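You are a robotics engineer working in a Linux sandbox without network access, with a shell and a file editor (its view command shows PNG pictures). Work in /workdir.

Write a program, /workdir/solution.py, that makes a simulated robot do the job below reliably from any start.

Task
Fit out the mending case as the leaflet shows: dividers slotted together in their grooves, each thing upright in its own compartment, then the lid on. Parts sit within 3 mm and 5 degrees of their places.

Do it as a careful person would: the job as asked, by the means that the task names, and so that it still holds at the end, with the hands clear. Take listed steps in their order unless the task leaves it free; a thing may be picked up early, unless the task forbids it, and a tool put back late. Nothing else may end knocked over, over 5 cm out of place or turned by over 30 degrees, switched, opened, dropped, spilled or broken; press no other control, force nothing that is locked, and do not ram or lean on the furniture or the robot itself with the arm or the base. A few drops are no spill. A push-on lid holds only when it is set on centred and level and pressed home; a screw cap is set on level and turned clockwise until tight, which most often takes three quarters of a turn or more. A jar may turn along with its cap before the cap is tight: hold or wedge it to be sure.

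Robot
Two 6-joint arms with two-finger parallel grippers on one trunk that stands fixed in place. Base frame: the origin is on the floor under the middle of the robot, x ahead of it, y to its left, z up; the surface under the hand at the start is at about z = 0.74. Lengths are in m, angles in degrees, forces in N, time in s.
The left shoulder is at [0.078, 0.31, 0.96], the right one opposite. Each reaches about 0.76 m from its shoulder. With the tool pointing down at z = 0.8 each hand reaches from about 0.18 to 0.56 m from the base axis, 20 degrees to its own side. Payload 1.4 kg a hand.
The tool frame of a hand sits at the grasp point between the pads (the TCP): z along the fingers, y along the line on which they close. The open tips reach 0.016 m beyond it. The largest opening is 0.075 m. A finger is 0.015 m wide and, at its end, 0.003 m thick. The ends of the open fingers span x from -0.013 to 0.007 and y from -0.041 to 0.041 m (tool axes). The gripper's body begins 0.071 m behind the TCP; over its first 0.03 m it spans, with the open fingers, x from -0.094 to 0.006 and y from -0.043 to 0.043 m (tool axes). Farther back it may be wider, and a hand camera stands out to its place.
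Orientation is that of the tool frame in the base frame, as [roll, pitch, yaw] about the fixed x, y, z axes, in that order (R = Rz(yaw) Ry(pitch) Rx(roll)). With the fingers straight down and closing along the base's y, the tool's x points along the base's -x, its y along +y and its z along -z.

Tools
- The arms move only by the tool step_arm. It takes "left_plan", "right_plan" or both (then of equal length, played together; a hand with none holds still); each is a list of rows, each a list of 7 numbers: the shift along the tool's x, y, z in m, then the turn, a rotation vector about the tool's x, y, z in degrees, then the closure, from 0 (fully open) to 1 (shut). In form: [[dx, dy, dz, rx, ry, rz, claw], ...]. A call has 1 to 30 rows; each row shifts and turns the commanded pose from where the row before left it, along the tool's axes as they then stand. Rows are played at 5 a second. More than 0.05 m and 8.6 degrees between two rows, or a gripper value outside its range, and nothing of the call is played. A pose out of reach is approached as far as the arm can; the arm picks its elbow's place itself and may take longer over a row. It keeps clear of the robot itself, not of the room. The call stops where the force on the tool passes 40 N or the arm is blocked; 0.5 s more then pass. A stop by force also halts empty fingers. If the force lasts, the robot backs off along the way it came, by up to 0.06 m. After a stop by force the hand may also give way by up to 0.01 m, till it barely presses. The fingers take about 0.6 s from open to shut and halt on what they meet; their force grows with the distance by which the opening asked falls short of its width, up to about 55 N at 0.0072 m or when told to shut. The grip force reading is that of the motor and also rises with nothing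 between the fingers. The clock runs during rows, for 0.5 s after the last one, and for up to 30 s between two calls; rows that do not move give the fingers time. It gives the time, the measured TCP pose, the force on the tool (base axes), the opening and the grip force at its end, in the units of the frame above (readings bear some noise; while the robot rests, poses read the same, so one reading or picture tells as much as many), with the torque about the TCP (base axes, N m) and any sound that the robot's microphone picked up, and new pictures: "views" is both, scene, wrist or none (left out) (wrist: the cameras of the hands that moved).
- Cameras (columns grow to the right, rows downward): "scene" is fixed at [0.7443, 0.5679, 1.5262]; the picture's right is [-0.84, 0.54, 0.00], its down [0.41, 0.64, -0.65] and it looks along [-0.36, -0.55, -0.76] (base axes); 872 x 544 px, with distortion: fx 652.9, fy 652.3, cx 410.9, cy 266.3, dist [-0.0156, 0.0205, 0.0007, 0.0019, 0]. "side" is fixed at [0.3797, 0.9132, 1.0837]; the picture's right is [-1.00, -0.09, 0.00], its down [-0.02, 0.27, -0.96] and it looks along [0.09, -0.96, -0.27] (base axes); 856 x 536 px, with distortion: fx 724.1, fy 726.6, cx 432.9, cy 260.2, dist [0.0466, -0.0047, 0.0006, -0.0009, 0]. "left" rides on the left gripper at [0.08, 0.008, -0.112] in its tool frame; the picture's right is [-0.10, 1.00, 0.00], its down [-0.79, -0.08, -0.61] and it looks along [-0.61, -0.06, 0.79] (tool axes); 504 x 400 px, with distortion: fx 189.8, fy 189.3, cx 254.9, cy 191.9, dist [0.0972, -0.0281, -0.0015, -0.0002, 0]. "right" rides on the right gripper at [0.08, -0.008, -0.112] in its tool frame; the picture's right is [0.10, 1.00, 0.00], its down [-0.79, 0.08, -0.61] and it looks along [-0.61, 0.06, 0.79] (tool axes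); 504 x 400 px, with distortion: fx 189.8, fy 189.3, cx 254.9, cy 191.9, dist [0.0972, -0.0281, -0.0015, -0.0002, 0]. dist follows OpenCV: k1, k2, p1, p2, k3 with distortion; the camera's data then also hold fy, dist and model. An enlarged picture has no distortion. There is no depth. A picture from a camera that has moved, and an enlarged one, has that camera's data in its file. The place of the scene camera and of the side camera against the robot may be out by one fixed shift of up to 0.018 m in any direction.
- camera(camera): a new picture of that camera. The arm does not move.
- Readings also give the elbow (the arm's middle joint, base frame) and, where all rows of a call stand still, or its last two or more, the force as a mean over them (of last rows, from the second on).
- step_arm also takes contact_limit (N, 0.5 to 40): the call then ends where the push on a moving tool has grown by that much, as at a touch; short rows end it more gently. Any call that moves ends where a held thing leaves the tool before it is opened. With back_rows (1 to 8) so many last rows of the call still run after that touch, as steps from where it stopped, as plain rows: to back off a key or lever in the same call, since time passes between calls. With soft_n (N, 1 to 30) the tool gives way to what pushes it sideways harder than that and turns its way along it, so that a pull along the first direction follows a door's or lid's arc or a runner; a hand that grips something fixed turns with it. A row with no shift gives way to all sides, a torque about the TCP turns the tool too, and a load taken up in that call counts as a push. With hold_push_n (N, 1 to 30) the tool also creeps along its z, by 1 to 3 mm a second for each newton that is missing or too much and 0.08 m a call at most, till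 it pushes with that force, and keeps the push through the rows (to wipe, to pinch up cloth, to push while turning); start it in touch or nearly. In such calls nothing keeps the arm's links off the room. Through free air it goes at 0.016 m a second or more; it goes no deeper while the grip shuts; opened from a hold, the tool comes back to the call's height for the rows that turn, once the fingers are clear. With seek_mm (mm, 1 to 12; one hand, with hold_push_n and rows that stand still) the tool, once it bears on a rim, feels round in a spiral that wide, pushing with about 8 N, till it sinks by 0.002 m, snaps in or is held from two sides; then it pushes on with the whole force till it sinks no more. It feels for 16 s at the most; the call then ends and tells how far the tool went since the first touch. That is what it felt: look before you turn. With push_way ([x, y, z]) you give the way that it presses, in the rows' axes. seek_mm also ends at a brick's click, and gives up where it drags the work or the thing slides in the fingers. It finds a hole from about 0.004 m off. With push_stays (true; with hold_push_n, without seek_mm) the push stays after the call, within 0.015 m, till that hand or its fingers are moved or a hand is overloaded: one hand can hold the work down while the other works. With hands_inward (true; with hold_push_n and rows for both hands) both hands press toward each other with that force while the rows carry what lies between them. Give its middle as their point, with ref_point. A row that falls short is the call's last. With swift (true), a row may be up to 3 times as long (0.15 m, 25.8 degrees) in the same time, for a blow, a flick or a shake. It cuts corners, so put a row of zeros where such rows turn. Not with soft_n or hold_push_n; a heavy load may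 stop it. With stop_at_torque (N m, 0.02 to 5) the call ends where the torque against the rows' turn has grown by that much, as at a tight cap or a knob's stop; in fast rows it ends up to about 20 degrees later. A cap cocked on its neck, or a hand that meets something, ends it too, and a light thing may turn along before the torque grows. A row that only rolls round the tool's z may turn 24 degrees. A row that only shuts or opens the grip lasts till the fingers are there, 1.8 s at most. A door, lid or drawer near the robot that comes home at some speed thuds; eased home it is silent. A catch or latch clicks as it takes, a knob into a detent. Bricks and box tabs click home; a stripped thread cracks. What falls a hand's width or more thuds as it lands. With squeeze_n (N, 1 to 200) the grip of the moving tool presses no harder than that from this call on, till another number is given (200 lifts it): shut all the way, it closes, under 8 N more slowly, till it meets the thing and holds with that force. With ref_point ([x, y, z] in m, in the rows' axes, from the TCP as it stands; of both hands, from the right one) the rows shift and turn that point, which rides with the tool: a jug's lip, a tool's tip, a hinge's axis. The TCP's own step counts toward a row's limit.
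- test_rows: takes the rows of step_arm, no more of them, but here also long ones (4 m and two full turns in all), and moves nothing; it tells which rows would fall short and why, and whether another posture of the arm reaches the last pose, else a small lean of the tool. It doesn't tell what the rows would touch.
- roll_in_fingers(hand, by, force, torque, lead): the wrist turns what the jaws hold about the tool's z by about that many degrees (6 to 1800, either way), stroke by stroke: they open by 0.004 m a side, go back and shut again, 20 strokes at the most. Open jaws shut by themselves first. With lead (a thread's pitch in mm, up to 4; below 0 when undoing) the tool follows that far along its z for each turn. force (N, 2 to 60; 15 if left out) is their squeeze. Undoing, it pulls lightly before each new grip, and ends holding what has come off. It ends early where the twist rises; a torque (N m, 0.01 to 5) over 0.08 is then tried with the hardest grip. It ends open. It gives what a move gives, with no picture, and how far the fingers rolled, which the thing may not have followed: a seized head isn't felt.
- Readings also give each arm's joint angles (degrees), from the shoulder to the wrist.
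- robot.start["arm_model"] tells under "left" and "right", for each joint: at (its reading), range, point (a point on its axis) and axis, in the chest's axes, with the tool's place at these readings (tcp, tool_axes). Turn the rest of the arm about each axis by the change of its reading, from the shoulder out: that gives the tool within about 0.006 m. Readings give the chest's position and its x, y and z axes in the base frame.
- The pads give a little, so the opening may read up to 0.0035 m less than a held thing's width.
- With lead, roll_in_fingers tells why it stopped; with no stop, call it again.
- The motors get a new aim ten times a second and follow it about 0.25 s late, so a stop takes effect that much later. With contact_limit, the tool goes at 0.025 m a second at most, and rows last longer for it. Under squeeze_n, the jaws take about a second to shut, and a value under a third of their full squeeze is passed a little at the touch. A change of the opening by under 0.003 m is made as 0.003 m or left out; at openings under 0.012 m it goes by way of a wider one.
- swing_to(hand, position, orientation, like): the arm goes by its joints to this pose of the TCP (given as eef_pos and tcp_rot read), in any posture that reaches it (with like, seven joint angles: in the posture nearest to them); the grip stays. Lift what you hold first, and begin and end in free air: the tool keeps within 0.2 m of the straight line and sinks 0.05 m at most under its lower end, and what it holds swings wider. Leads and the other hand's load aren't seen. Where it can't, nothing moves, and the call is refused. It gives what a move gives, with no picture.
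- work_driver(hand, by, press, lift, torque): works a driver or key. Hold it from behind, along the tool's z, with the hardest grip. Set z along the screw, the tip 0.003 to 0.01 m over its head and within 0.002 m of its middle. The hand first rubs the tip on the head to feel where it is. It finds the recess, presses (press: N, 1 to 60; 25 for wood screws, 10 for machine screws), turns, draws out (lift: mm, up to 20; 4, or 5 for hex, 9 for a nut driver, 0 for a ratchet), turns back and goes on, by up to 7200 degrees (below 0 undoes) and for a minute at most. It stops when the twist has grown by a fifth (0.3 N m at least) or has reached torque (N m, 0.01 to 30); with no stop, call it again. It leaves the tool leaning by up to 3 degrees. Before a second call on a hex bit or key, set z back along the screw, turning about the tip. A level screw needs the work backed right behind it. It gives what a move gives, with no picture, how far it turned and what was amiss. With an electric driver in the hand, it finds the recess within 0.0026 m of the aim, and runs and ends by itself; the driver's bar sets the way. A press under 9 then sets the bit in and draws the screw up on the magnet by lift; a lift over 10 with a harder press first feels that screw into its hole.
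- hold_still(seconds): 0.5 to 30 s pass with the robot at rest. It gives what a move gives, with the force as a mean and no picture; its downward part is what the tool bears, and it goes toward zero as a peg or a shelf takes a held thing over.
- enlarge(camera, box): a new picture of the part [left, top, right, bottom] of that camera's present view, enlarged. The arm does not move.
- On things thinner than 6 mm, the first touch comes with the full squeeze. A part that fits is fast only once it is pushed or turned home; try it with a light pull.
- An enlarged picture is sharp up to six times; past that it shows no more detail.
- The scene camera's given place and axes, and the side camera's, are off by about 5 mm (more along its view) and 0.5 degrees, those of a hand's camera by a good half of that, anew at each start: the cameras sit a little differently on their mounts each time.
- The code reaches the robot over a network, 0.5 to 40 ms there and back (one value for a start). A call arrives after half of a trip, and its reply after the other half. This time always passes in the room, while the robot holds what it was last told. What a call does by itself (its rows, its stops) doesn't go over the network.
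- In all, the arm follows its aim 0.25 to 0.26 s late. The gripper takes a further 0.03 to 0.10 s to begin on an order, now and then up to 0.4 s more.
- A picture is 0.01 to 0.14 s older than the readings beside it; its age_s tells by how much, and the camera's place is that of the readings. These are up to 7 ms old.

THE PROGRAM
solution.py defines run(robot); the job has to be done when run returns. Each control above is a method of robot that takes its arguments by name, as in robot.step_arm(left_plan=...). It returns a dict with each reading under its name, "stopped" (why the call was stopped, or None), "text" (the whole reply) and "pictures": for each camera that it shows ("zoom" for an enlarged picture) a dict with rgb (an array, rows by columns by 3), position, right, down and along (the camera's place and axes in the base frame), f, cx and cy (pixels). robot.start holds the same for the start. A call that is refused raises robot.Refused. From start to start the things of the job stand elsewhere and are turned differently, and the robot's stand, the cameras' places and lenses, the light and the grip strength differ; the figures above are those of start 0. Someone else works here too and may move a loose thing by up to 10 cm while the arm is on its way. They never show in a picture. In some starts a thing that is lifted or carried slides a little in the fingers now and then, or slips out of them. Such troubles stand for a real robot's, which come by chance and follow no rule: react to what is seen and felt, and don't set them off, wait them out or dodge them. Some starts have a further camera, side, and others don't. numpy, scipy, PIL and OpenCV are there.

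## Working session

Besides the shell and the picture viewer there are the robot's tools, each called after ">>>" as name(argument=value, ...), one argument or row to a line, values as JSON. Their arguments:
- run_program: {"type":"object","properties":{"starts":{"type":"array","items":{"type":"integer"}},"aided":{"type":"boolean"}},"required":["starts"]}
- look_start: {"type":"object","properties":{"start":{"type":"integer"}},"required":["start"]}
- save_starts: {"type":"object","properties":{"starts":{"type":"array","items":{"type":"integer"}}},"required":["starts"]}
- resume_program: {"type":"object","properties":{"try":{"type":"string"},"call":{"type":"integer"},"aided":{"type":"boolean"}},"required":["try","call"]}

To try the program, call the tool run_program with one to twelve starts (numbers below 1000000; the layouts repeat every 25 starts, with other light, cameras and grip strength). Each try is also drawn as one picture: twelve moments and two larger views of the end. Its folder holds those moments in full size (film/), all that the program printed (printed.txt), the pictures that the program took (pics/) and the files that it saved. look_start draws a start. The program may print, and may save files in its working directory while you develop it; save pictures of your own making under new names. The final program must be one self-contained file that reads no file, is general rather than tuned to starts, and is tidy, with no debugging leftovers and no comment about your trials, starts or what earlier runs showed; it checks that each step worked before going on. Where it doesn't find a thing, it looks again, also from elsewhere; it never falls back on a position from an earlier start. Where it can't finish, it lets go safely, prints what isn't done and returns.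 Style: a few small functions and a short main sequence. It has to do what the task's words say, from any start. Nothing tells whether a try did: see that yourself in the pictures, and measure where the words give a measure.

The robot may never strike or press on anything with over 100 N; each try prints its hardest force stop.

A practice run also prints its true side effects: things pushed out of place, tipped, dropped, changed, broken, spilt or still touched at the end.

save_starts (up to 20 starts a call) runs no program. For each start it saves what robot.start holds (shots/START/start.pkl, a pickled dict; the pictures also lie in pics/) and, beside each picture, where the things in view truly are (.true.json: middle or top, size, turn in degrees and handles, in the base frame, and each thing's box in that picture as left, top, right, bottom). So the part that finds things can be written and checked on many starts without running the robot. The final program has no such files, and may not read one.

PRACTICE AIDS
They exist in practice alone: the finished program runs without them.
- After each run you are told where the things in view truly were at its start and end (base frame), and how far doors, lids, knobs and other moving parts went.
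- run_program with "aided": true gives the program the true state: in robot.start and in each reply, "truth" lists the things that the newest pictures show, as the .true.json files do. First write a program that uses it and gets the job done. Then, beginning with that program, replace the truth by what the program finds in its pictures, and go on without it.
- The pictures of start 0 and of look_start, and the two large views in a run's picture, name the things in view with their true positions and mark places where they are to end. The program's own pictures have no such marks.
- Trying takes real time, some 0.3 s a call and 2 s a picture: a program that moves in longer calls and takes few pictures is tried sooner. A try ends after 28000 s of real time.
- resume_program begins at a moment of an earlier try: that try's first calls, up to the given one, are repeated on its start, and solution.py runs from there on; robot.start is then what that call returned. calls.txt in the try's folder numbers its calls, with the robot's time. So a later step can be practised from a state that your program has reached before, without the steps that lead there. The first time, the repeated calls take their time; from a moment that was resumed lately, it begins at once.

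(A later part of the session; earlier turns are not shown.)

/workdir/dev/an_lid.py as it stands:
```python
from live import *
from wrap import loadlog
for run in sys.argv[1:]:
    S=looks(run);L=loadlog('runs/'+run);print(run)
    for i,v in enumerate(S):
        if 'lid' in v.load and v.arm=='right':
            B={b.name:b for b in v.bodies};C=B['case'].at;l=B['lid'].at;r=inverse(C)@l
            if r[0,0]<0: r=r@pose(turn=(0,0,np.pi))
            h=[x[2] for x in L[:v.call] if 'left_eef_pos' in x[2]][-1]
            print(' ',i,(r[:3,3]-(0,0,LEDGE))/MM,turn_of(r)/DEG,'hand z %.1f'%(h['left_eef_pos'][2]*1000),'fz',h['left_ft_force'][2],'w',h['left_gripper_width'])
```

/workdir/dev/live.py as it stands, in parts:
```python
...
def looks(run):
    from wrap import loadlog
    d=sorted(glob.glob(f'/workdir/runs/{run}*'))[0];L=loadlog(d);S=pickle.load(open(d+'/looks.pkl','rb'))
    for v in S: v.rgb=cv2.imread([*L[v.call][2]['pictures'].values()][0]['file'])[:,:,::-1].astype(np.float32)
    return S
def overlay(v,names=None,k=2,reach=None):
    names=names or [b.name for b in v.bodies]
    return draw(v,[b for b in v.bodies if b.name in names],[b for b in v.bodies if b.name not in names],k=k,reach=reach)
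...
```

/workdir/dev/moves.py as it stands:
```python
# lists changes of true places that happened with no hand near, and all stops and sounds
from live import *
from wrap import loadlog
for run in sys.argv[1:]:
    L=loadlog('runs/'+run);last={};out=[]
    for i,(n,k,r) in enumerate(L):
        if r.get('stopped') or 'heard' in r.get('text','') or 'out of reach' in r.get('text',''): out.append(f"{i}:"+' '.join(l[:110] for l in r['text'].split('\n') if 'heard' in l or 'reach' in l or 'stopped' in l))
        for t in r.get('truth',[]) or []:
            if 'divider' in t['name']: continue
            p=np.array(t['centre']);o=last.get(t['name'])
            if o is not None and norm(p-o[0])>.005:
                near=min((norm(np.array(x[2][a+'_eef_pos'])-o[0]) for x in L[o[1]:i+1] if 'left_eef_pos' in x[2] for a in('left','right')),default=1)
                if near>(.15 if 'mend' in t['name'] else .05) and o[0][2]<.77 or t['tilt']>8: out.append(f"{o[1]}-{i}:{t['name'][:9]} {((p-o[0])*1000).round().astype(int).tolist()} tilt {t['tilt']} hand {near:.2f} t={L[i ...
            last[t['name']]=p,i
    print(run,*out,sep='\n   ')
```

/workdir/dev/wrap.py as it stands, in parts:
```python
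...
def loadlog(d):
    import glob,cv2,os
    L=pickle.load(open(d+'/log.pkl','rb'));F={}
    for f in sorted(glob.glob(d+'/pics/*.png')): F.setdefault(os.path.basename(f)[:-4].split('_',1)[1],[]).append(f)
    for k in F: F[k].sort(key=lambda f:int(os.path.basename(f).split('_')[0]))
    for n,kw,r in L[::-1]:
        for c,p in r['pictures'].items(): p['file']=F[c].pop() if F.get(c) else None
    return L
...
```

>>> run_program(
  starts=[121,122,123,124,100,101,102,103,104,109,114],
  aided=true,
)

```text
start 121: the program ran to its end; ended at 2339 s after 1115 calls; force stops 0; side effects: none; picture: runs/035_start121/film.png
truly, at the start (base frame, m): mending case middle [0.565, 0.09, 0.754], turned -8.0 degrees; long divider middle [0.581, -0.1, 0.757], turned -170.0 degrees; long divider middle [0.593, -0.169, 0.757], turned -170.0 degrees; short divider middle [0.575, -0.066, 0.757], turned -170.0 degrees; short divider middle [0.587, -0.135, 0.757], turned -170.0 degrees; short divider middle [0.6, -0.204, 0.757], turned -170.0 degrees; grey darning wool middle [0.395, 0.349, 0.761], turned -174.0 degrees; brown darning wool middle [0.387, 0.015, 0.761], turned -148.0 degrees; blue darning wool middle [0.386, -0.246, 0.761], turned -11.0 degrees; black darning wool middle [0.323, -0.079, 0.761], turned -108.0 degrees; red button tube middle [0.326, 0.356, 0.762], turned 166.0 degrees; white button tube middle [0.341, 0.307, 0.762], turned 74.0 degrees; green button tube middle [0.379, 0.077, 0.762], turned -20.0 degrees; purple needle case middle [0.451, -0.184, 0.763], turned 44.0 degrees; orange pin pot middle [0.396, 0.145, 0.758], turned 120.0 degrees; yellow beeswax block middle [0.314, 0.17, 0.757], turned -93.0 degrees
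truly, at the end (base frame, m): mending case middle [0.489, 0.054, 0.754], turned -7.0 degrees; long divider middle [0.491, 0.076, 0.757], turned 173.0 degrees; long divider middle [0.486, 0.032, 0.757], turned 173.0 degrees; short divider middle [0.489, 0.054, 0.757], turned -97.0 degrees; short divider middle [0.441, 0.059, 0.757], turned -97.0 degrees; short divider middle [0.536, 0.048, 0.757], turned -97.0 degrees; grey darning wool middle [0.423, 0.106, 0.767], turned 150.0 degrees; brown darning wool middle [0.471, 0.101, 0.767], turned -110.0 degrees; blue darning wool middle [0.518, 0.096, 0.767], turned 20.0 degrees; black darning wool middle [0.565, 0.088, 0.767], turned -75.0 degrees; red button tube middle [0.418, 0.064, 0.768], turned 86.0 degrees; white button tube middle [0.465, 0.057, 0.768], turned 42.0 degrees; green button tube middle [0.512, 0.052, 0.768], turned -3.0 degrees; purple needle case middle [0.559, 0.047, 0.769], turned 75.0 degrees; orange pin pot middle [0.412, 0.019, 0.764], turned 108.0 degrees; yellow beeswax block middle [0.461, 0.012, 0.763], turned -117.0 degrees
TROUBLE shut lid look 182
checkpoint t21 call 553 cpu 162 real 1133
Setback: the lid does not go in.
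TROUBLE shut lid look 231
checkpoint t24 call 677 cpu 219 real 1379
Setback: the lid does not go in.
TROUBLE shut lid look 258
checkpoint t27 call 742 cpu 256 real 1507
Setback: the left arm was stopped: stopped in row 9 (left hand): the held thing left the tool; the commanded pose is now the measured one.
TROUBLE shut lid look 307
checkpoint t30 call 856 cpu 325 real 1735
Setback: the lid does not go in.
TROUBLE shut lid look 360
checkpoint t33 call 991 cpu 386 real 1986
Setback: the lid does not go in.
TROUBLE shut lid look 408
checkpoint t37 call 1107 cpu 445 real 2206
Setback: the lid does not go in.
Stopped: too much has gone wrong.
Not in place: lid.
calls 1116 looks 409 cpu 445 real 2221

start 122: the program ran to its end; ended at 1003 s after 515 calls; force stops 0; side effects: none; picture: runs/035_start122/film.png
truly, at the start (base frame, m): mending case middle [0.52, 0.184, 0.754], turned 6.0 degrees; long divider middle [0.57, -0.023, 0.757], turned 180.0 degrees; long divider middle [0.569, -0.093, 0.757], turned 180.0 degrees; short divider middle [0.57, 0.012, 0.757], turned 180.0 degrees; short divider middle [0.57, -0.058, 0.757], turned 180.0 degrees; short divider middle [0.569, -0.128, 0.757], turned 180.0 degrees; grey darning wool middle [0.334, 0.317, 0.761], turned 160.0 degrees; brown darning wool middle [0.406, 0.561, 0.761], turned -22.0 degrees; blue darning wool middle [0.313, -0.03, 0.761], turned 9.0 degrees; black darning wool middle [0.419, -0.152, 0.761], turned 165.0 degrees; red button tube middle [0.431, -0.013, 0.762], turned 121.0 degrees; white button tube middle [0.395, 0.43, 0.762], turned -64.0 degrees; green button tube middle [0.639, -0.214, 0.762], turned -150.0 degrees; purple needle case middle [0.318,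 0.072, 0.763], turned 81.0 degrees; orange pin pot middle [0.367, 0.029, 0.758], turned -173.0 degrees; yellow beeswax block middle [0.403, 0.314, 0.757], turned 139.0 degrees
truly, at the end (base frame, m): mending case middle [0.414, 0.146, 0.754], turned 5.0 degrees; long divider middle [0.412, 0.167, 0.757], turned -175.0 degrees; long divider middle [0.416, 0.124, 0.757], turned -175.0 degrees; short divider middle [0.414, 0.146, 0.757], turned -85.0 degrees; short divider middle [0.366, 0.141, 0.757], turned -85.0 degrees; short divider middle [0.462, 0.15, 0.757], turned -85.0 degrees; grey darning wool middle [0.338, 0.183, 0.767], turned 110.0 degrees; brown darning wool middle [0.386, 0.187, 0.767], turned -77.0 degrees; blue darning wool middle [0.434, 0.191, 0.767], turned 44.0 degrees; black darning wool middle [0.482, 0.195, 0.767], turned -157.0 degrees; red button tube middle [0.342, 0.139, 0.768], turned 152.0 degrees; white button tube middle [0.39, 0.144, 0.768], turned -86.0 degrees; green button tube middle [0.437, 0.147, 0.768], turned -108.0 degrees; purple needle case middle [0.486, 0.153, 0.769], turned 116.0 degrees; orange pin pot middle [0.347, 0.095, 0.764], turned -167.0 degrees; yellow beeswax block middle [0.394, 0.101, 0.763], turned 94.0 degrees
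calls 516 looks 166 cpu 153 real 1102

start 123: the program ran to its end; ended at 1024 s after 537 calls; force stops 0; side effects: none; picture: runs/035_start123/film.png
truly, at the start (base frame, m): mending case middle [0.525, 0.03, 0.754], turned -95.0 degrees; long divider middle [0.518, -0.168, 0.757], turned 174.0 degrees; long divider middle [0.51, -0.237, 0.757], turned 174.0 degrees; short divider middle [0.522, -0.133, 0.757], turned 174.0 degrees; short divider middle [0.514, -0.202, 0.757], turned 174.0 degrees; short divider middle [0.506, -0.272, 0.757], turned 174.0 degrees; grey darning wool middle [0.324, 0.153, 0.761], turned 159.0 degrees; brown darning wool middle [0.282, 0.327, 0.761], turned 129.0 degrees; blue darning wool middle [0.268, 0.102, 0.761], turned 138.0 degrees; black darning wool middle [0.32, -0.258, 0.761], turned 133.0 degrees; red button tube middle [0.263, -0.002, 0.762], turned 172.0 degrees; white button tube middle [0.322, 0.204, 0.762], turned -87.0 degrees; green button tube middle [0.32, -0.331, 0.762], turned 100.0 degrees; purple needle case middle [0.392, 0.099, 0.763], turned 168.0 degrees; orange pin pot middle [0.366, -0.147, 0.758], turned 8.0 degrees; yellow beeswax block middle [0.347, -0.019, 0.757], turned -49.0 degrees
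truly, at the end (base frame, m): mending case middle [0.508, 0.03, 0.754], turned -96.0 degrees; long divider middle [0.53, 0.028, 0.757], turned -96.0 degrees; long divider middle [0.486, 0.032, 0.757], turned -96.0 degrees; short divider middle [0.508, 0.03, 0.757], turned 174.0 degrees; short divider middle [0.513, 0.077, 0.757], turned 174.0 degrees; short divider middle [0.504, -0.018, 0.757], turned 174.0 degrees; grey darning wool middle [0.559, 0.098, 0.767], turned -171.0 degrees; brown darning wool middle [0.554, 0.05, 0.767], turned 36.0 degrees; blue darning wool middle [0.551, 0.002, 0.767], turned 162.0 degrees; black darning wool middle [0.544, -0.046, 0.767], turned 128.0 degrees; red button tube middle [0.514, 0.1, 0.768], turned -145.0 degrees; white button tube middle [0.509, 0.054, 0.768], turned -59.0 degrees; green button tube middle [0.506, 0.005, 0.768], turned 166.0 degrees; purple needle case middle [0.502, -0.041, 0.769], turned 136.0 degrees; orange pin pot middle [0.471, 0.105, 0.764], turned 38.0 degrees; yellow beeswax block middle [0.467, 0.058, 0.763], turned -64.0 degrees
calls 538 looks 181 cpu 143 real 1083

start 124: the program ran to its end; ended at 1215 s after 607 calls; force stops 0; side effects: none; picture: runs/035_start124/film.png
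truly, at the start (base frame, m): mending case middle [0.595, 0.125, 0.754], turned -90.0 degrees; long divider middle [0.578, -0.094, 0.757], turned -178.0 degrees; long divider middle [0.58, -0.164, 0.757], turned -178.0 degrees; short divider middle [0.577, -0.059, 0.757], turned -178.0 degrees; short divider middle [0.579, -0.129, 0.757], turned -178.0 degrees; short divider middle [0.581, -0.199, 0.757], turned -178.0 degrees; grey darning wool middle [0.415, 0.045, 0.761], turned -33.0 degrees; brown darning wool middle [0.392, 0.233, 0.761], turned -11.0 degrees; blue darning wool middle [0.377, -0.182, 0.761], turned -145.0 degrees; black darning wool middle [0.49, -0.275, 0.761], turned -10.0 degrees; red button tube middle [0.477, 0.039, 0.762], turned 15.0 degrees; white button tube middle [0.371, 0.137, 0.762], turned -85.0 degrees; green button tube middle [0.449, 0.11, 0.762], turned 128.0 degrees; purple needle case middle [0.416, -0.008, 0.763], turned 4.0 degrees; orange pin pot middle [0.451, 0.262, 0.758], turned 145.0 degrees; yellow beeswax block middle [0.358, 0.445, 0.757], turned 172.0 degrees
truly, at the end (base frame, m): mending case middle [0.474, 0.077, 0.754], turned -89.0 degrees; long divider middle [0.495, 0.077, 0.757], turned -89.0 degrees; long divider middle [0.452, 0.076, 0.757], turned -89.0 degrees; short divider middle [0.474, 0.077, 0.757], turned -179.0 degrees; short divider middle [0.473, 0.125, 0.757], turned -179.0 degrees; short divider middle [0.474, 0.029, 0.757], turned -179.0 degrees; grey darning wool middle [0.517, 0.15, 0.767], turned -16.0 degrees; brown darning wool middle [0.517, 0.103, 0.767], turned -11.0 degrees; blue darning wool middle [0.517, 0.055, 0.767], turned -127.0 degrees; black darning wool middle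 [0.518, 0.006, 0.767], turned 20.0 degrees; red button tube middle [0.473, 0.149, 0.768], turned 27.0 degrees; white button tube middle [0.475, 0.101, 0.768], turned -72.0 degrees; green button tube middle [0.475, 0.052, 0.768], turned 134.0 degrees; purple needle case middle [0.474, 0.005, 0.769], turned -12.0 degrees; orange pin pot middle [0.429, 0.149, 0.764], turned 128.0 degrees; yellow beeswax block middle [0.43, 0.101, 0.763], turned 104.0 degrees
calls 608 looks 184 cpu 170 real 1228

start 100: the program ran to its end; ended at 1136 s after 581 calls; force stops 0; side effects: none; picture: runs/035_start100/film.png
truly, at the start (base frame, m): mending case middle [0.512, 0.07, 0.754], turned -91.0 degrees; long divider middle [0.53, -0.133, 0.757], turned 162.0 degrees; long divider middle [0.507, -0.2, 0.757], turned 162.0 degrees; short divider middle [0.541, -0.1, 0.757], turned 162.0 degrees; short divider middle [0.518, -0.166, 0.757], turned 162.0 degrees; short divider middle [0.496, -0.233, 0.757], turned 162.0 degrees; grey darning wool middle [0.65, 0.055, 0.761], turned -8.0 degrees; brown darning wool middle [0.271, 0.381, 0.761], turned -58.0 degrees; blue darning wool middle [0.323, -0.127, 0.761], turned -7.0 degrees; black darning wool middle [0.644, 0.172, 0.761], turned -137.0 degrees; red button tube middle [0.406, 0.357, 0.762], turned 26.0 degrees; white button tube middle [0.355, 0.288, 0.762], turned -164.0 degrees; green button tube middle [0.31, 0.13, 0.762], turned 34.0 degrees; purple needle case middle [0.372, 0.112, 0.763], turned 162.0 degrees; orange pin pot middle [0.377, 0.172, 0.758], turned 10.0 degrees; yellow beeswax block middle [0.317, -0.004, 0.757], turned 121.0 degrees
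truly, at the end (base frame, m): mending case middle [0.495, 0.06, 0.754], turned -90.0 degrees; long divider middle [0.517, 0.06, 0.757], turned -90.0 degrees; long divider middle [0.473, 0.06, 0.757], turned -90.0 degrees; short divider middle [0.495, 0.06, 0.757], turned -180.0 degrees; short divider middle [0.494, 0.108, 0.757], turned -180.0 degrees; short divider middle [0.495, 0.012, 0.757], turned -180.0 degrees; grey darning wool middle [0.537, 0.133, 0.767], turned -15.0 degrees; brown darning wool middle [0.537, 0.085, 0.767], turned -130.0 degrees; blue darning wool middle [0.538, 0.037, 0.767], turned 12.0 degrees; black darning wool middle [0.539, -0.012, 0.767], turned -170.0 degrees; red button tube middle [0.494, 0.133, 0.768], turned -5.0 degrees; white button tube middle [0.493, 0.084, 0.768], turned 177.0 degrees; green button tube middle [0.495, 0.035, 0.768], turned 61.0 degrees; purple needle case middle [0.496, -0.012, 0.769], turned 131.0 degrees; orange pin pot middle [0.451, 0.131, 0.764], turned 8.0 degrees; yellow beeswax block middle [0.45, 0.085, 0.763], turned 105.0 degrees
gone grey wool
TROUBLE slot_in first short divider look 39
checkpoint t5 call 107 cpu 37 real 285
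Setback: something has been moved.
TROUBLE stow green button tube look 129
checkpoint t18 call 365 cpu 88 real 690
Setback: the green button tube is not where it was.
calls 582 looks 201 cpu 168 real 1164

start 101: the program ran to its end; ended at 986 s after 526 calls; force stops 0; side effects: none; picture: runs/035_start101/film.png
truly, at the start (base frame, m): mending case middle [0.486, 0.066, 0.754], turned -87.0 degrees; long divider middle [0.512, -0.113, 0.757], turned 171.0 degrees; long divider middle [0.502, -0.182, 0.757], turned 171.0 degrees; short divider middle [0.518, -0.078, 0.757], turned 171.0 degrees; short divider middle [0.507, -0.148, 0.757], turned 171.0 degrees; short divider middle [0.496, -0.217, 0.757], turned 171.0 degrees; grey darning wool middle [0.342, 0.28, 0.761], turned -1.0 degrees; brown darning wool middle [0.365, 0.041, 0.761], turned 176.0 degrees; blue darning wool middle [0.295, -0.158, 0.761], turned -43.0 degrees; black darning wool middle [0.365, -0.153, 0.761], turned 131.0 degrees; red button tube middle [0.279, 0.232, 0.762], turned -157.0 degrees; white button tube middle [0.304, 0.397, 0.762], turned 8.0 degrees; green button tube middle [0.352, -0.221, 0.762], turned 173.0 degrees; purple needle case middle [0.279, -0.283, 0.763], turned -145.0 degrees; orange pin pot middle [0.355, 0.185, 0.758], turned -41.0 degrees; yellow beeswax block middle [0.363, 0.101, 0.757], turned -125.0 degrees
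truly, at the end (base frame, m): mending case middle [0.486, 0.066, 0.754], turned -87.0 degrees; long divider middle [0.508, 0.068, 0.757], turned -87.0 degrees; long divider middle [0.465, 0.065, 0.757], turned -87.0 degrees; short divider middle [0.487, 0.067, 0.757], turned -177.0 degrees; short divider middle [0.484, 0.114, 0.757], turned -177.0 degrees; short divider middle [0.489, 0.019, 0.757], turned -177.0 degrees; grey darning wool middle [0.527, 0.141, 0.767], turned -16.0 degrees; brown darning wool middle [0.528, 0.093, 0.767], turned -155.0 degrees; blue darning wool middle [0.531, 0.045, 0.767], turned -20.0 degrees; black darning wool middle [0.533, -0.003, 0.767], turned 149.0 degrees; red button tube middle [0.482, 0.138, 0.768], turned -114.0 degrees; white button tube middle [0.484, 0.09, 0.768], turned -52.0 degrees; green button tube middle [0.486, 0.042, 0.768], turned 173.0 degrees; purple needle case middle [0.491, -0.006, 0.769], turned -67.0 degrees; orange pin pot middle [0.439, 0.135, 0.764], turned -32.0 degrees; yellow beeswax block middle [0.442, 0.089, 0.763], turned -133.0 degrees
calls 527 looks 183 cpu 146 real 1084

start 102: the program ran to its end; ended at 1083 s after 573 calls; force stops 0; side effects: none; picture: runs/035_start102/film.png
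truly, at the start (base frame, m): mending case middle [0.574, 0.173, 0.754], turned 93.0 degrees; long divider middle [0.593, -0.02, 0.757], turned -167.0 degrees; long divider middle [0.609, -0.088, 0.757], turned -167.0 degrees; short divider middle [0.586, 0.014, 0.757], turned -167.0 degrees; short divider middle [0.601, -0.054, 0.757], turned -167.0 degrees; short divider middle [0.617, -0.122, 0.757], turned -167.0 degrees; grey darning wool middle [0.363, 0.469, 0.761], turned 166.0 degrees; brown darning wool middle [0.422, 0.176, 0.761], turned -122.0 degrees; blue darning wool middle [0.446, 0.23, 0.761], turned 170.0 degrees; black darning wool middle [0.445, 0.113, 0.761], turned 122.0 degrees; red button tube middle [0.341, -0.037, 0.762], turned 63.0 degrees; white button tube middle [0.472, 0.485, 0.762], turned 127.0 degrees; green button tube middle [0.469, -0.082, 0.762], turned -67.0 degrees; purple needle case middle [0.375, 0.24, 0.763], turned 132.0 degrees; orange pin pot middle [0.719, 0.205, 0.758], turned 6.0 degrees; yellow beeswax block middle [0.45, 0.279, 0.757], turned -175.0 degrees
truly, at the end (base frame, m): mending case middle [0.438, 0.12, 0.754], turned 93.0 degrees; long divider middle [0.46, 0.121, 0.757], turned -87.0 degrees; long divider middle [0.416, 0.119, 0.757], turned -87.0 degrees; short divider middle [0.438, 0.12, 0.757], turned -177.0 degrees; short divider middle [0.435, 0.167, 0.757], turned -177.0 degrees; short divider middle [0.44, 0.072, 0.757], turned -177.0 degrees; grey darning wool middle [0.479, 0.194, 0.767], turned 121.0 degrees; brown darning wool middle [0.481, 0.146, 0.767], turned -124.0 degrees; blue darning wool middle [0.483, 0.098, 0.767], turned 129.0 degrees; black darning wool middle [0.485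, 0.051, 0.767], turned 118.0 degrees; red button tube middle [0.434, 0.192, 0.768], turned 110.0 degrees; white button tube middle [0.435, 0.144, 0.768], turned 90.0 degrees; green button tube middle [0.439, 0.096, 0.768], turned -49.0 degrees; purple needle case middle [0.441, 0.047, 0.769], turned 121.0 degrees; orange pin pot middle [0.39, 0.19, 0.764], turned -29.0 degrees; yellow beeswax block middle [0.394, 0.141, 0.763], turned 150.0 degrees
calls 574 looks 185 cpu 160 real 1178

start 103: the program ran to its end; ended at 1793 s after 835 calls; force stops 0; side effects: none; picture: runs/035_start103/film.png
truly, at the start (base frame, m): mending case middle [0.511, 0.231, 0.754], turned -89.0 degrees; long divider middle [0.569, 0.035, 0.757], turned -165.0 degrees; long divider middle [0.588, -0.033, 0.757], turned -165.0 degrees; short divider middle [0.56, 0.069, 0.757], turned -165.0 degrees; short divider middle [0.578, 0.001, 0.757], turned -165.0 degrees; short divider middle [0.597, -0.066, 0.757], turned -165.0 degrees; grey darning wool middle [0.337, 0.208, 0.761], turned 146.0 degrees; brown darning wool middle [0.297, 0.396, 0.761], turned 74.0 degrees; blue darning wool middle [0.291, 0.062, 0.761], turned -165.0 degrees; black darning wool middle [0.329, -0.093, 0.761], turned 161.0 degrees; red button tube middle [0.34, 0.497, 0.762], turned 58.0 degrees; white button tube middle [0.529, 0.378, 0.762], turned 155.0 degrees; green button tube middle [0.352, 0.026, 0.762], turned -82.0 degrees; purple needle case middle [0.403, 0.087, 0.763], turned 25.0 degrees; orange pin pot middle [0.334, 0.139, 0.758], turned 7.0 degrees; yellow beeswax block middle [0.248, 0.174, 0.757], turned 172.0 degrees
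truly, at the end (base frame, m): mending case middle [0.399, 0.107, 0.754], turned -6.0 degrees; long divider middle [0.402, 0.128, 0.757], turned -6.0 degrees; long divider middle [0.397, 0.085, 0.757], turned -6.0 degrees; short divider middle [0.399, 0.107, 0.757], turned -96.0 degrees; short divider middle [0.352, 0.112, 0.757], turned -96.0 degrees; short divider middle [0.447, 0.102, 0.757], turned -96.0 degrees; grey darning wool middle [0.336, 0.154, 0.769], turned -151.0 degrees; brown darning wool middle [0.379, 0.153, 0.767], turned 5.0 degrees; blue darning wool middle [0.433, 0.145, 0.769], turned -100.0 degrees; black darning wool middle [0.477, 0.146, 0.767], turned -123.0 degrees; red button tube middle [0.332, 0.111, 0.768], turned 27.0 degrees; white button tube middle [0.381, 0.107, 0.768], turned -162.0 degrees; green button tube middle [0.432, 0.097, 0.771], turned -27.0 degrees; purple needle case middle [0.479, 0.095, 0.769], turned 114.0 degrees; orange pin pot middle [0.325, 0.067, 0.764], turned 60.0 degrees; yellow beeswax block middle [0.368, 0.066, 0.763], turned -125.0 degrees
TROUBLE stow grey wool look 87
checkpoint t8 call 279 cpu 68 real 568
Setback: the left arm was stopped: out of reach.
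TROUBLE stow wax look 146
checkpoint t21 call 463 cpu 113 real 878
Setback: the case is not where it was.
TROUBLE recentre grey wool look 200
checkpoint t28 call 594 cpu 239 real 1330
TROUBLE shut lid look 200
checkpoint t27 call 594 cpu 239 real 1330
Setback: the fingers missed the grey wool.
TROUBLE recentre blue wool look 238
checkpoint t34 call 698 cpu 284 real 1509
TROUBLE shut lid look 238
checkpoint t31 call 698 cpu 284 real 1509
Setback: the fingers missed the blue wool.
TROUBLE recentre grey wool look 264
checkpoint t38 call 758 cpu 330 real 1633
TROUBLE shut lid look 264
checkpoint t37 call 758 cpu 330 real 1633
Setback: the fingers missed the grey wool.
TROUBLE recentre blue wool look 295
checkpoint t43 call 833 cpu 372 real 1778
TROUBLE shut lid look 295
checkpoint t41 call 833 cpu 372 real 1778
Setback: the fingers missed the blue wool.
Stopped: too much has gone wrong.
The hands are not clear: the left arm was stopped: stopped in row 6 (left hand): the held thing left the tool; the commanded pose is now the measured one.
Not in place: lid.
calls 836 looks 296 cpu 372 real 1781

start 104: the program ran to its end; ended at 1266 s after 630 calls; force stops 0; side effects: none; picture: runs/035_start104/film.png
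truly, at the start (base frame, m): mending case middle [0.544, 0.174, 0.754], turned 170.0 degrees; long divider middle [0.568, -0.011, 0.757], turned -175.0 degrees; long divider middle [0.574, -0.08, 0.757], turned -175.0 degrees; short divider middle [0.565, 0.024, 0.757], turned -175.0 degrees; short divider middle [0.571, -0.046, 0.757], turned -175.0 degrees; short divider middle [0.577, -0.115, 0.757], turned -175.0 degrees; grey darning wool middle [0.437, -0.028, 0.761], turned -19.0 degrees; brown darning wool middle [0.339, 0.497, 0.761], turned 93.0 degrees; blue darning wool middle [0.635, -0.172, 0.761], turned -84.0 degrees; black darning wool middle [0.38, 0.128, 0.761], turned 171.0 degrees; red button tube middle [0.373, 0.213, 0.762], turned 124.0 degrees; white button tube middle [0.38, 0.447, 0.762], turned -16.0 degrees; green button tube middle [0.432, -0.115, 0.762], turned 158.0 degrees; purple needle case middle [0.304, 0.146, 0.763], turned 156.0 degrees; orange pin pot middle [0.383, 0.277, 0.758], turned 12.0 degrees; yellow beeswax block middle [0.374, 0.352, 0.757], turned 114.0 degrees
truly, at the end (base frame, m): mending case middle [0.409, 0.123, 0.754], turned 180.0 degrees; long divider middle [0.409, 0.145, 0.757], turned 180.0 degrees; long divider middle [0.409, 0.101, 0.757], turned 180.0 degrees; short divider middle [0.409, 0.123, 0.757], turned -90.0 degrees; short divider middle [0.361, 0.123, 0.757], turned -90.0 degrees; short divider middle [0.457, 0.123, 0.757], turned -90.0 degrees; grey darning wool middle [0.339, 0.167, 0.767], turned -16.0 degrees; brown darning wool middle [0.386, 0.167, 0.767], turned 34.0 degrees; blue darning wool middle [0.433, 0.168, 0.767], turned -46.0 degrees; black darning wool middle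 [0.483, 0.167, 0.767], turned -178.0 degrees; red button tube middle [0.338, 0.124, 0.768], turned 84.0 degrees; white button tube middle [0.386, 0.123, 0.768], turned -46.0 degrees; green button tube middle [0.433, 0.123, 0.768], turned -156.0 degrees; purple needle case middle [0.481, 0.123, 0.769], turned -148.0 degrees; orange pin pot middle [0.337, 0.081, 0.764], turned -47.0 degrees; yellow beeswax block middle [0.385, 0.08, 0.763], turned 58.0 degrees
gone blue wool
TROUBLE slot_in first long divider look 32
checkpoint t3 call 104 cpu 45 real 288
Setback: something has been moved.
gone blue wool
TROUBLE slot_in second long divider look 53
checkpoint t8 call 160 cpu 59 real 375
Setback: something has been moved.
gone blue wool
TROUBLE slot_in second short divider look 84
checkpoint t14 call 244 cpu 77 real 516
Setback: something has been moved.
gone blue wool
TROUBLE slot_in third short divider look 107
checkpoint t19 call 304 cpu 90 real 622
Setback: something has been moved.
calls 631 looks 214 cpu 195 real 1260

start 109: the program ran to its end; ended at 1170 s after 579 calls; force stops 0; side effects: none; picture: runs/035_start109/film.png
truly, at the start (base frame, m): mending case middle [0.53, 0.158, 0.754], turned -172.0 degrees; long divider middle [0.495, -0.012, 0.757], turned -180.0 degrees; long divider middle [0.495, -0.082, 0.757], turned -180.0 degrees; short divider middle [0.495, 0.023, 0.757], turned -180.0 degrees; short divider middle [0.495, -0.047, 0.757], turned -180.0 degrees; short divider middle [0.495, -0.117, 0.757], turned -180.0 degrees; grey darning wool middle [0.458, 0.307, 0.761], turned -126.0 degrees; brown darning wool middle [0.334, 0.278, 0.761], turned 171.0 degrees; blue darning wool middle [0.287, -0.027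, 0.761], turned 170.0 degrees; black darning wool middle [0.434, -0.193, 0.761], turned -117.0 degrees; red button tube middle [0.304, 0.049, 0.762], turned -66.0 degrees; white button tube middle [0.272, 0.241, 0.762], turned 10.0 degrees; green button tube middle [0.586, -0.195, 0.762], turned 141.0 degrees; purple needle case middle [0.268, 0.302, 0.763], turned 116.0 degrees; orange pin pot middle [0.354, -0.092, 0.758], turned -143.0 degrees; yellow beeswax block middle [0.263, 0.445, 0.757], turned -168.0 degrees
truly, at the end (base frame, m): mending case middle [0.385, 0.14, 0.754], turned 179.0 degrees; long divider middle [0.385, 0.162, 0.757], turned 179.0 degrees; long divider middle [0.385, 0.118, 0.757], turned 179.0 degrees; short divider middle [0.385, 0.14, 0.757], turned -91.0 degrees; short divider middle [0.337, 0.141, 0.757], turned -91.0 degrees; short divider middle [0.433, 0.139, 0.757], turned -91.0 degrees; grey darning wool middle [0.315, 0.186, 0.767], turned -175.0 degrees; brown darning wool middle [0.363, 0.184, 0.767], turned 167.0 degrees; blue darning wool middle [0.41, 0.183, 0.767], turned -142.0 degrees; black darning wool middle [0.457, 0.183, 0.767], turned -79.0 degrees; red button tube middle [0.313, 0.142, 0.768], turned -74.0 degrees; white button tube middle [0.361, 0.141, 0.768], turned 70.0 degrees; green button tube middle [0.408, 0.14, 0.768], turned -179.0 degrees; purple needle case middle [0.457, 0.138, 0.769], turned 58.0 degrees; orange pin pot middle [0.313, 0.097, 0.764], turned -109.0 degrees; yellow beeswax block middle [0.36, 0.098, 0.763], turned 159.0 degrees
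gone blue wool
TROUBLE draw_case look 21
checkpoint t2 call 57 cpu 41 real 226
Setback: something has been moved.
gone needle case
TROUBLE stow brown wool look 93
checkpoint t12 call 275 cpu 82 real 573
Setback: something has been moved.
calls 580 looks 190 cpu 175 real 1179

start 114: the program ran to its end; ended at 1135 s after 610 calls; force stops 0; side effects: none; picture: runs/035_start114/film.png
truly, at the start (base frame, m): mending case middle [0.609, 0.179, 0.754], turned -100.0 degrees; long divider middle [0.644, -0.018, 0.757], turned -166.0 degrees; long divider middle [0.661, -0.086, 0.757], turned -166.0 degrees; short divider middle [0.635, 0.016, 0.757], turned -166.0 degrees; short divider middle [0.652, -0.052, 0.757], turned -166.0 degrees; short divider middle [0.669, -0.12, 0.757], turned -166.0 degrees; grey darning wool middle [0.431, 0.083, 0.761], turned -95.0 degrees; brown darning wool middle [0.369, 0.419, 0.761], turned -112.0 degrees; blue darning wool middle [0.382, 0.279, 0.761], turned 7.0 degrees; black darning wool middle [0.388, 0.137, 0.761], turned -30.0 degrees; red button tube middle [0.413, -0.024, 0.762], turned -127.0 degrees; white button tube middle [0.444, 0.157, 0.762], turned 84.0 degrees; green button tube middle [0.405, -0.13, 0.762], turned 21.0 degrees; purple needle case middle [0.374, 0.034, 0.763], turned -110.0 degrees; orange pin pot middle [0.464, 0.4, 0.758], turned 150.0 degrees; yellow beeswax block middle [0.444, 0.244, 0.757], turned 108.0 degrees
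truly, at the end (base frame, m): mending case middle [0.442, 0.122, 0.754], turned -80.0 degrees; long divider middle [0.464, 0.126, 0.757], turned -80.0 degrees; long divider middle [0.421, 0.118, 0.757], turned -80.0 degrees; short divider middle [0.442, 0.122, 0.757], turned -170.0 degrees; short divider middle [0.434, 0.17, 0.757], turned -170.0 degrees; short divider middle [0.451, 0.075, 0.757], turned -170.0 degrees; grey darning wool middle [0.474, 0.2, 0.767], turned -78.0 degrees; brown darning wool middle [0.481, 0.154, 0.767], turned -164.0 degrees; blue darning wool middle [0.49, 0.107, 0.767], turned -26.0 degrees; black darning wool middle [0.498, 0.06, 0.767], turned -44.0 degrees; red button tube middle [0.43, 0.194, 0.768], turned -87.0 degrees; white button tube middle [0.439, 0.146, 0.768], turned 106.0 degrees; green button tube middle [0.446, 0.098, 0.768], turned 41.0 degrees; purple needle case middle [0.454, 0.052, 0.769], turned -127.0 degrees; orange pin pot middle [0.386, 0.185, 0.764], turned 127.0 degrees; yellow beeswax block middle [0.395, 0.139, 0.763], turned 90.0 degrees
calls 611 looks 201 cpu 178 real 1233
```

```bash
cd /workdir; dev/py dev/an_lid.py 035_start121 | head -24; dev/py dev/moves.py 035_start121 035_start100 035_start104 035_start109 | cut -c1-200 | head -40; dev/py - <<'EOF'
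from live import *
S=looks('035_start121');ims=[]
for i in (160,161,162,165,170,181):
    v=S[i]
    im=overlay(v,['lid','case'],reach=3) if v.bodies else np.clip(v.rgb[:,:,::-1]*190/v.white.mean(),0,255).astype(np.uint8)
    ims.append(cv2.resize(im,(640,500),interpolation=cv2.INTER_AREA))
cv2.imwrite('view/a.png',np.vstack([np.hstack(ims[:3]),np.hstack(ims[3:])]))
EOF
```

```text
035_start121
  162 [-0.45  6.28 47.14] [-0.1   1.57  0.42] hand z 871.8 fz -1.4 w 0.0157
  163 [-1.94 -0.45 21.6 ] [0.79 0.96 0.73] hand z 843.7 fz -1.5 w 0.0157
  164 [-2.77 -3.04 23.22] [-0.31 -0.49 -0.92] hand z 843.6 fz -0.9 w 0.0157
  165 [ 1.48  2.14 19.46] [0.68 0.45 0.66] hand z 842.2 fz -1.7 w 0.0157
  166 [-2.06 -0.3  21.12] [-0.24  0.03  0.16] hand z 842.7 fz -0.9 w 0.0157
  167 [ 1.03 -0.14 20.48] [-0.04  0.    0.17] hand z 842.4 fz -0.6 w 0.0157
  168 [ 0.27  1.29 20.81] [0.48 0.63 0.29] hand z 842.9 fz -1.8 w 0.0157
  169 [-2.76 -0.4  21.8 ] [-0.26 -0.31 -0.81] hand z 842.9 fz -0.4 w 0.0157
  170 [ 3.94  0.52 18.15] [0.45 0.49 0.69] hand z 840.9 fz -1.4 w 0.0157
  171 [-2.44 -1.39 23.74] [-0.48 -0.28 -0.39] hand z 844.5 fz -0.9 w 0.0157
  172 [ 0.45  0.34 18.64] [0.19 0.02 0.29] hand z 840.5 fz -1.1 w 0.0157
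  173 [ 0.66  0.18 21.62] [ 0.16 -0.08  0.09] hand z 843.2 fz -1.5 w 0.0157
  174 [-2.63  0.64 21.4 ] [ 0.12  0.24 -0.56] hand z 842.4 fz -2.2 w 0.0157
  175 [ 3.82  0.79 18.51] [0.35 0.45 0.84] hand z 841.0 fz -1.8 w 0.0157
  176 [-2.95 -2.36 22.48] [-0.83 -0.55 -1.08] hand z 842.8 fz -1.3 w 0.0157
  177 [ 0.95  0.5  18.98] [0.16 0.63 0.58] hand z 841.3 fz -0.8 w 0.0157
  178 [-0.47  0.65 20.93] [0.04 0.18 0.23] hand z 842.7 fz -1.8 w 0.0157
  179 [-2.5  -0.18 20.36] [-0.3  -0.03 -0.35] hand z 841.5 fz -1.0 w 0.0157
  180 [ 2.67  0.1  20.47] [0.52 0.36 0.25] hand z 842.6 fz -2.7 w 0.0157
  181 [-1.89  0.05 20.45] [-0.02 -0.04  0.09] hand z 841.6 fz -1.7 w 0.0157
  182 [ 1.89 -0.11 20.92] [-0.04 -0.14  0.02] hand z 842.4 fz -1.8 w 0.0157
  211 [-1.94  5.63 45.99] [0.98 2.14 1.13] hand z 870.8 fz -1.9 w 0.0157
  212 [-2.55 -1.71 22.61] [-0.41 -0.58 -1.13] hand z 845.0 fz 0.1 w 0.0157
035_start121
   742:stopped in row 9 (left hand): the held thing left the tool; the commanded pose is now the measured one
   805-806:black dar [1, -4, 6] tilt 52 hand 0.14 t=1675.8
035_start100
   362-363:green but [4, 7, 0] tilt 0 hand 0.08 t=674.1
   363-364:green but [37, 68, 0] tilt 0 hand 0.07 t=675.1
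035_start104
035_start109
```

View /workdir/view/a.png

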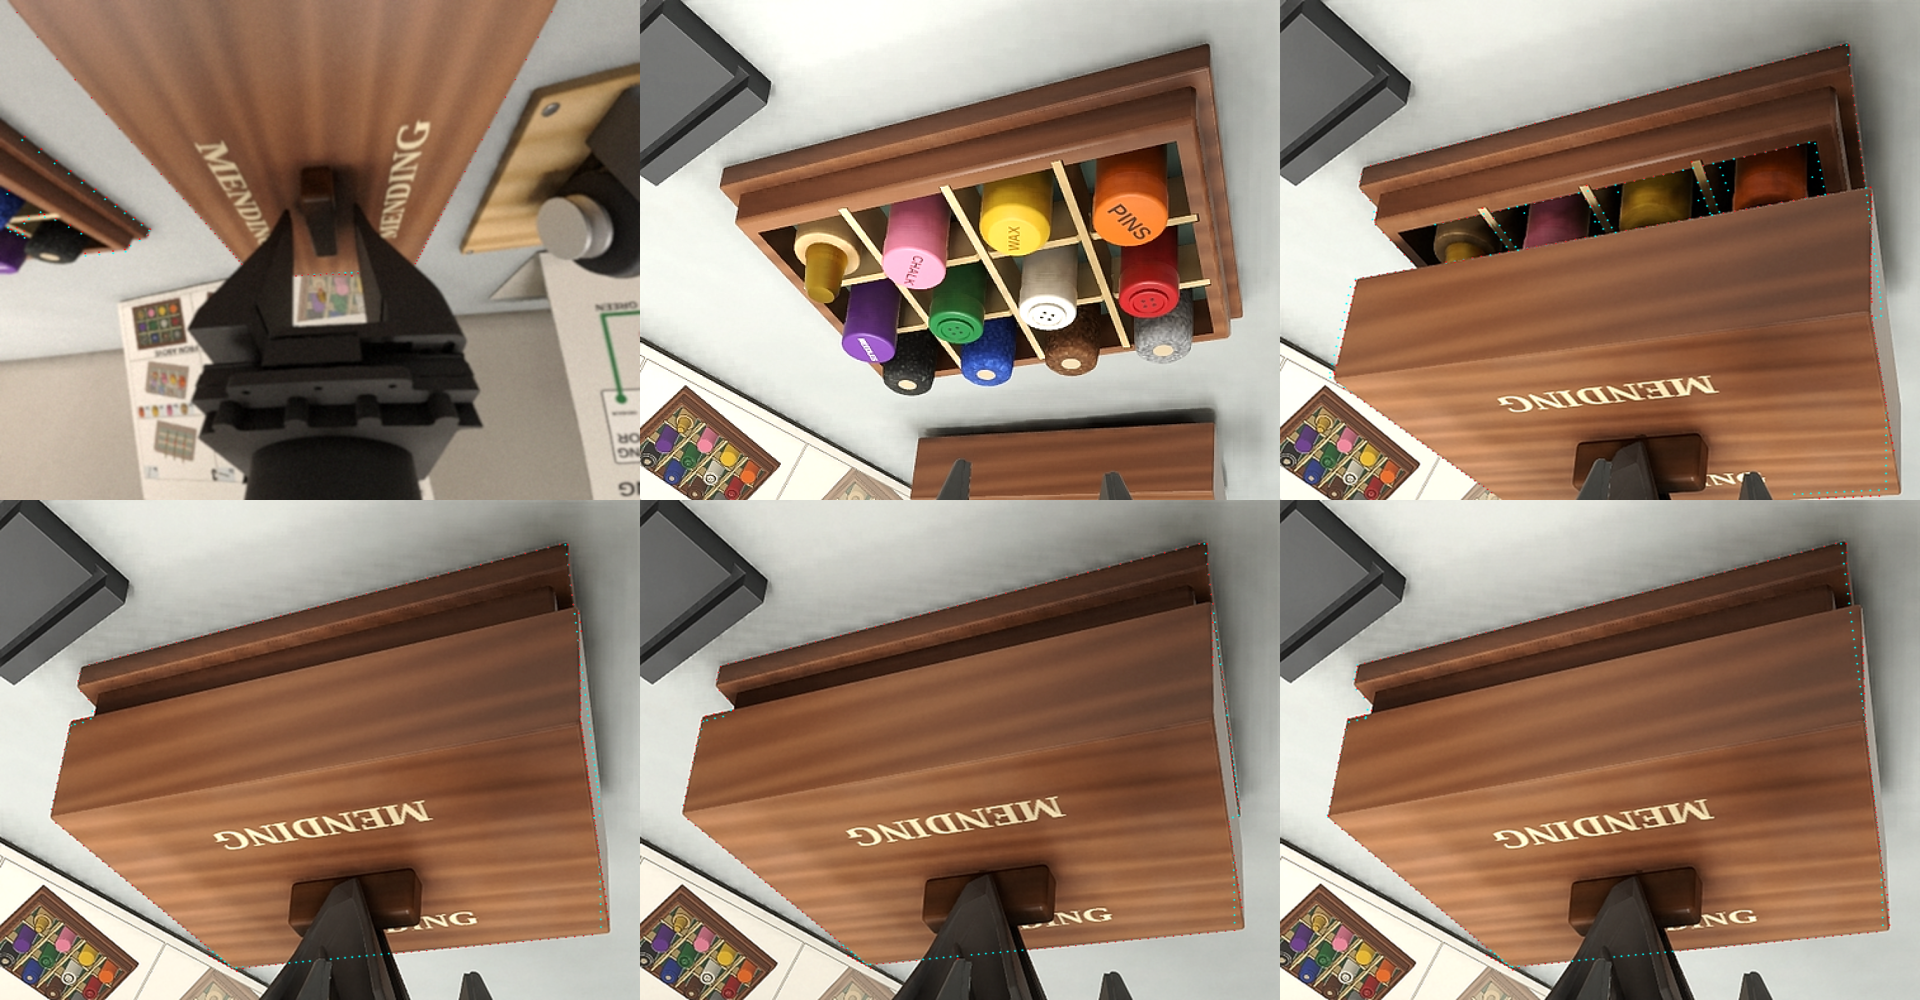

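```bash
cd /workdir; cat > dev/calls.py <<'EOF'
from live import *
from wrap import loadlog
L=loadlog('runs/'+sys.argv[1]);last=None
for i in range(int(sys.argv[2]),int(sys.argv[3])+1):
    n,k,r=L[i]
    if n=='step_arm':
        a='left' if 'left_plan' in k else 'right';P=k[a+'_plan']
        print(i,a[0],len(P),'cl %.2f'%P[-1][6],(np.array(r[a+'_eef_pos'])*1000).round().astype(int),r[a+'_tcp_rot'],r[a+'_ft_force'],r[a+'_gripper_width'],r['stopped'] or '',*[l for l in r['text'].split('\n') if 'heard' in l or 'reach' in l])
    else:
        c=[(t['centre'],t['yaw']) for t in r.get('truth',[]) or [] if (sys.argv[4] if len(sys.argv)>4 else 'mending') in t['name']]
        print(i,n,k.get('camera',k.get('hand')),*(c if c!=last else ''));last=c
EOF
dev/py dev/calls.py 035_start121 728 745; grep -E '^\[25[5-9]\]' runs/035_start121/notes.txt | grep -v review; dev/py dev/calls.py 035_start121 803 807 black; echo; dev/py dev/calls.py 035_start103 272 280; dev/py dev/calls.py 035_start103 448 464; grep -E '^\[(8[4-7]|14[2-6])\]' runs/035_start103/notes.txt
```

```text
728 camera right ([0.489, 0.054, 0.754], -7.0)
729 enlarge right
730 r 29 cl 0.67 [ 239 -447  926] [178.0, 3.0, 136.9] [1.4, -0.9, -0.2] 0.0248 
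731 swing_to right
732 l 2 cl 0.51 [219 450 929] [179.9, -0.3, -139.8] [0.6, 0.9, -1.0] 0.0357 
733 l 21 cl 0.51 [561 298 853] [179.1, 17.7, 171.9] [-1.5, -0.8, 0.3] 0.0357 
734 camera left
735 l 3 cl 0.51 [562 297 851] [179.2, 17.6, 171.9] [-1.7, -0.3, -0.1] 0.0357 
736 l 10 cl 0.51 [563 297 808] [179.1, 17.7, 171.9] [-1.0, 0.4, 0.1] 0.0357 
737 camera left
738 l 2 cl 1.00 [563 297 808] [179.3, 17.7, 172.0] [-1.6, 0.5, 0.7] 0.0157 
739 l 6 cl 1.00 [556 296 823] [179.5, 15.8, 172.1] [-5.7, 1.3, -3.2] 0.0157 
740 r 25 cl 0.67 [ 381 -103  972] [177.1, 38.3, -125.2] [-0.1, 0.1, -0.4] 0.0248 
741 enlarge right
742 l 18 cl 1.00 [537 168 883] [179.2, 16.8, 172.8] [-1.1, 0.7, -0.4] 0.0 stopped in row 9 (left hand): the held thing left the tool; the commanded pose is now the measured one
743 l 2 cl 0.73 [537 169 883] [179.2, 16.8, 172.8] [0.3, 0.1, 0.6] 0.0199 
744 r 25 cl 0.67 [ 238 -448  928] [177.8, 3.1, 136.9] [0.0, 0.8, 0.2] 0.0248 
745 swing_to right
[256] refit lid [ 1.4  0.1 -0.1] [ 0.126  0.078 -0.092] 1.00 0.74
[257] refit lid [ 0.581 -0.061  0.148] [ 0.515 -0.146  0.074] 0.97 0.70
[257] grip lid 15.70
[258] side [ 0.1  1.8 -0.3] [ 0.172 -0.076  0.024] 0.93
[258] checkpoint t27 call 742 cpu 256 real 1507
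[258] cp back_off
[258] cp s28 call 743 cpu 256 real 1507
803 l 6 cl 1.00 [537 217 824] [178.5, 16.1, 170.0] [-2.0, 0.3, -2.9] 0.015 
804 r 25 cl 0.67 [ 381 -103  972] [177.1, 38.2, -125.4] [-1.1, -1.1, -0.8] 0.0248 
805 enlarge right ([0.565, 0.09, 0.767], -74.0)
806 l 16 cl 1.00 [482  58 870] [177.5, 17.0, 173.6] [0.0, 0.2, -1.8] 0.015 
807 enlarge right ([0.566, 0.086, 0.773], -76.0)

272 enlarge left ([0.386, 0.148, 0.754], -69.0)
273 r 2 cl 0.80 [402  89 760] [-176.2, 30.8, -156.1] [-0.1, -0.7, 0.3] 0.015 
274 r 5 cl 0.80 [401  88 792] [-175.9, 30.3, -155.8] [-1.0, -1.6, -1.9] 0.015 
275 r 30 cl 0.80 [ 204 -445  929] [-178.5, -3.9, 138.7] [3.3, -1.4, 0.5] 0.015 
276 r 3 cl 0.80 [ 204 -445  929] [-178.6, -4.0, 138.7] [0.8, -0.8, -0.5] 0.015 
277 swing_to right
278 l 2 cl 0.36 [243 283 967] [-178.8, 34.4, 138.0] [-0.6, -0.1, -0.8] 0.0476 
279 l 22 cl 0.36 [263 291 929] [-176.1, 29.8, 172.8] [-1.5, 0.6, 0.4] 0.0476  left hand out of reach, approached as far as the arm can: row 9 (row 9: the arm would meet the robot's body; short by 0.008 m and 7.0 degrees)
280 l 16 cl 0.36 [375 397 947] [179.3, -0.2, -179.5] [-1.5, -0.7, -0.4] 0.0476 
448 camera left ([0.386, 0.148, 0.754], -69.0)
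449 enlarge left
450 l 2 cl 0.33 [316 200 827] [-179.5, 19.8, 136.5] [0.7, 0.0, -0.3] 0.05 
451 l 15 cl 0.33 [240 172 822] [179.3, 0.1, 135.3] [0.0, 0.2, 0.5] 0.05 
452 camera left
453 l 3 cl 0.33 [244 173 818] [179.3, -0.2, 135.3] [-1.3, -0.4, -0.2] 0.05 
454 l 11 cl 0.33 [245 172 773] [179.3, 0.1, 135.2] [-0.6, -0.7, 0.8] 0.05 
455 camera left
456 l 2 cl 1.00 [244 173 772] [179.2, -0.1, 135.1] [-1.3, 0.2, -0.2] 0.0287 
457 l 14 cl 1.00 [335 156 821] [179.6, 0.1, 130.4] [0.3, 0.1, 0.4] 0.0287 
458 camera left
459 l 11 cl 1.00 [334 156 784] [179.8, 0.2, 130.3] [0.2, -0.6, 0.6] 0.0287 
460 l 4 cl 1.00 [333 156 778] [179.8, 0.2, 130.3] [0.5, -0.9, 0.4] 0.0287 
461 l 2 cl 0.52 [333 156 778] [179.7, 0.2, 130.1] [-0.2, 0.2, 0.9] 0.0308 
462 l 7 cl 0.52 [326 159 816] [-179.2, -1.7, 130.3] [-0.2, -0.9, -5.3] 0.0308 
463 camera left ([0.377, 0.151, 0.788], -68.0)
464 l 7 cl 0.52 [320 160 855] [-177.9, -3.1, 130.2] [0.8, 0.8, -5.3] 0.0311 
[84] refit case [ 0.302 -0.057 -0.701] [-0.498 -0.198 -0.052] 0.94 0.83
[85] side [-0.285 -0.002  0.106] [0.035 0.01  0.026] 0.95
[85] load third short divider [-0.007  0.005  0.043] [-0.006 -0.052  0.002] 0.78
[85] landed [ 0.5 -0.  13.7]
[86] refit case [ 0.1  0.3 -1.2] [-0.631 -0.098  0.137] 0.91 0.80
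[87] side [-0.101 -0.377  0.451] [ 0.071 -0.117 -0.196] 0.89
[87] load third short divider [-0.117 -0.021 -0.332] [0.003 0.073 0.005] 0.73
[87] cp slot_in third short divider
[87] cp s7 call 274 cpu 67 real 560
[87] stow grey wool 0.86 left 20.00
[87] checkpoint t8 call 279 cpu 68 real 568
[87] cp back_off
[87] cp s9 call 279 cpu 68 real 568
[142] stood pin pot [ 0.519 -0.626  0.   ] 0.54
[142] cp stow pin pot
[142] cp s20 call 449 cpu 109 real 847
[142] stow wax 2.62 left 0.00
[143] refit wax [ 5.5 -0.5 -3.1] [-0.    -0.003  0.   ] 1.00 0.74
[144] refit wax [ 0.515 -0.647 -0.21 ] [-0.001 -0.    -0.   ] 0.66 0.53
[144] grip wax 28.70
[145] refit case [-2.   0.2  0.5] [-0.819  0.104 -0.117] 0.86 0.66
[145] load wax [-0.466 -0.283  0.351] [-0.056  0.738 -0.   ] 0.91
[146] refit case [1.4 8.9 3.1] [-0.67   0.815  0.472] 0.17 0.09
[146] checkpoint t21 call 463 cpu 113 real 878
[146] cp back_off
[146] cp s22 call 464 cpu 113 real 881
```

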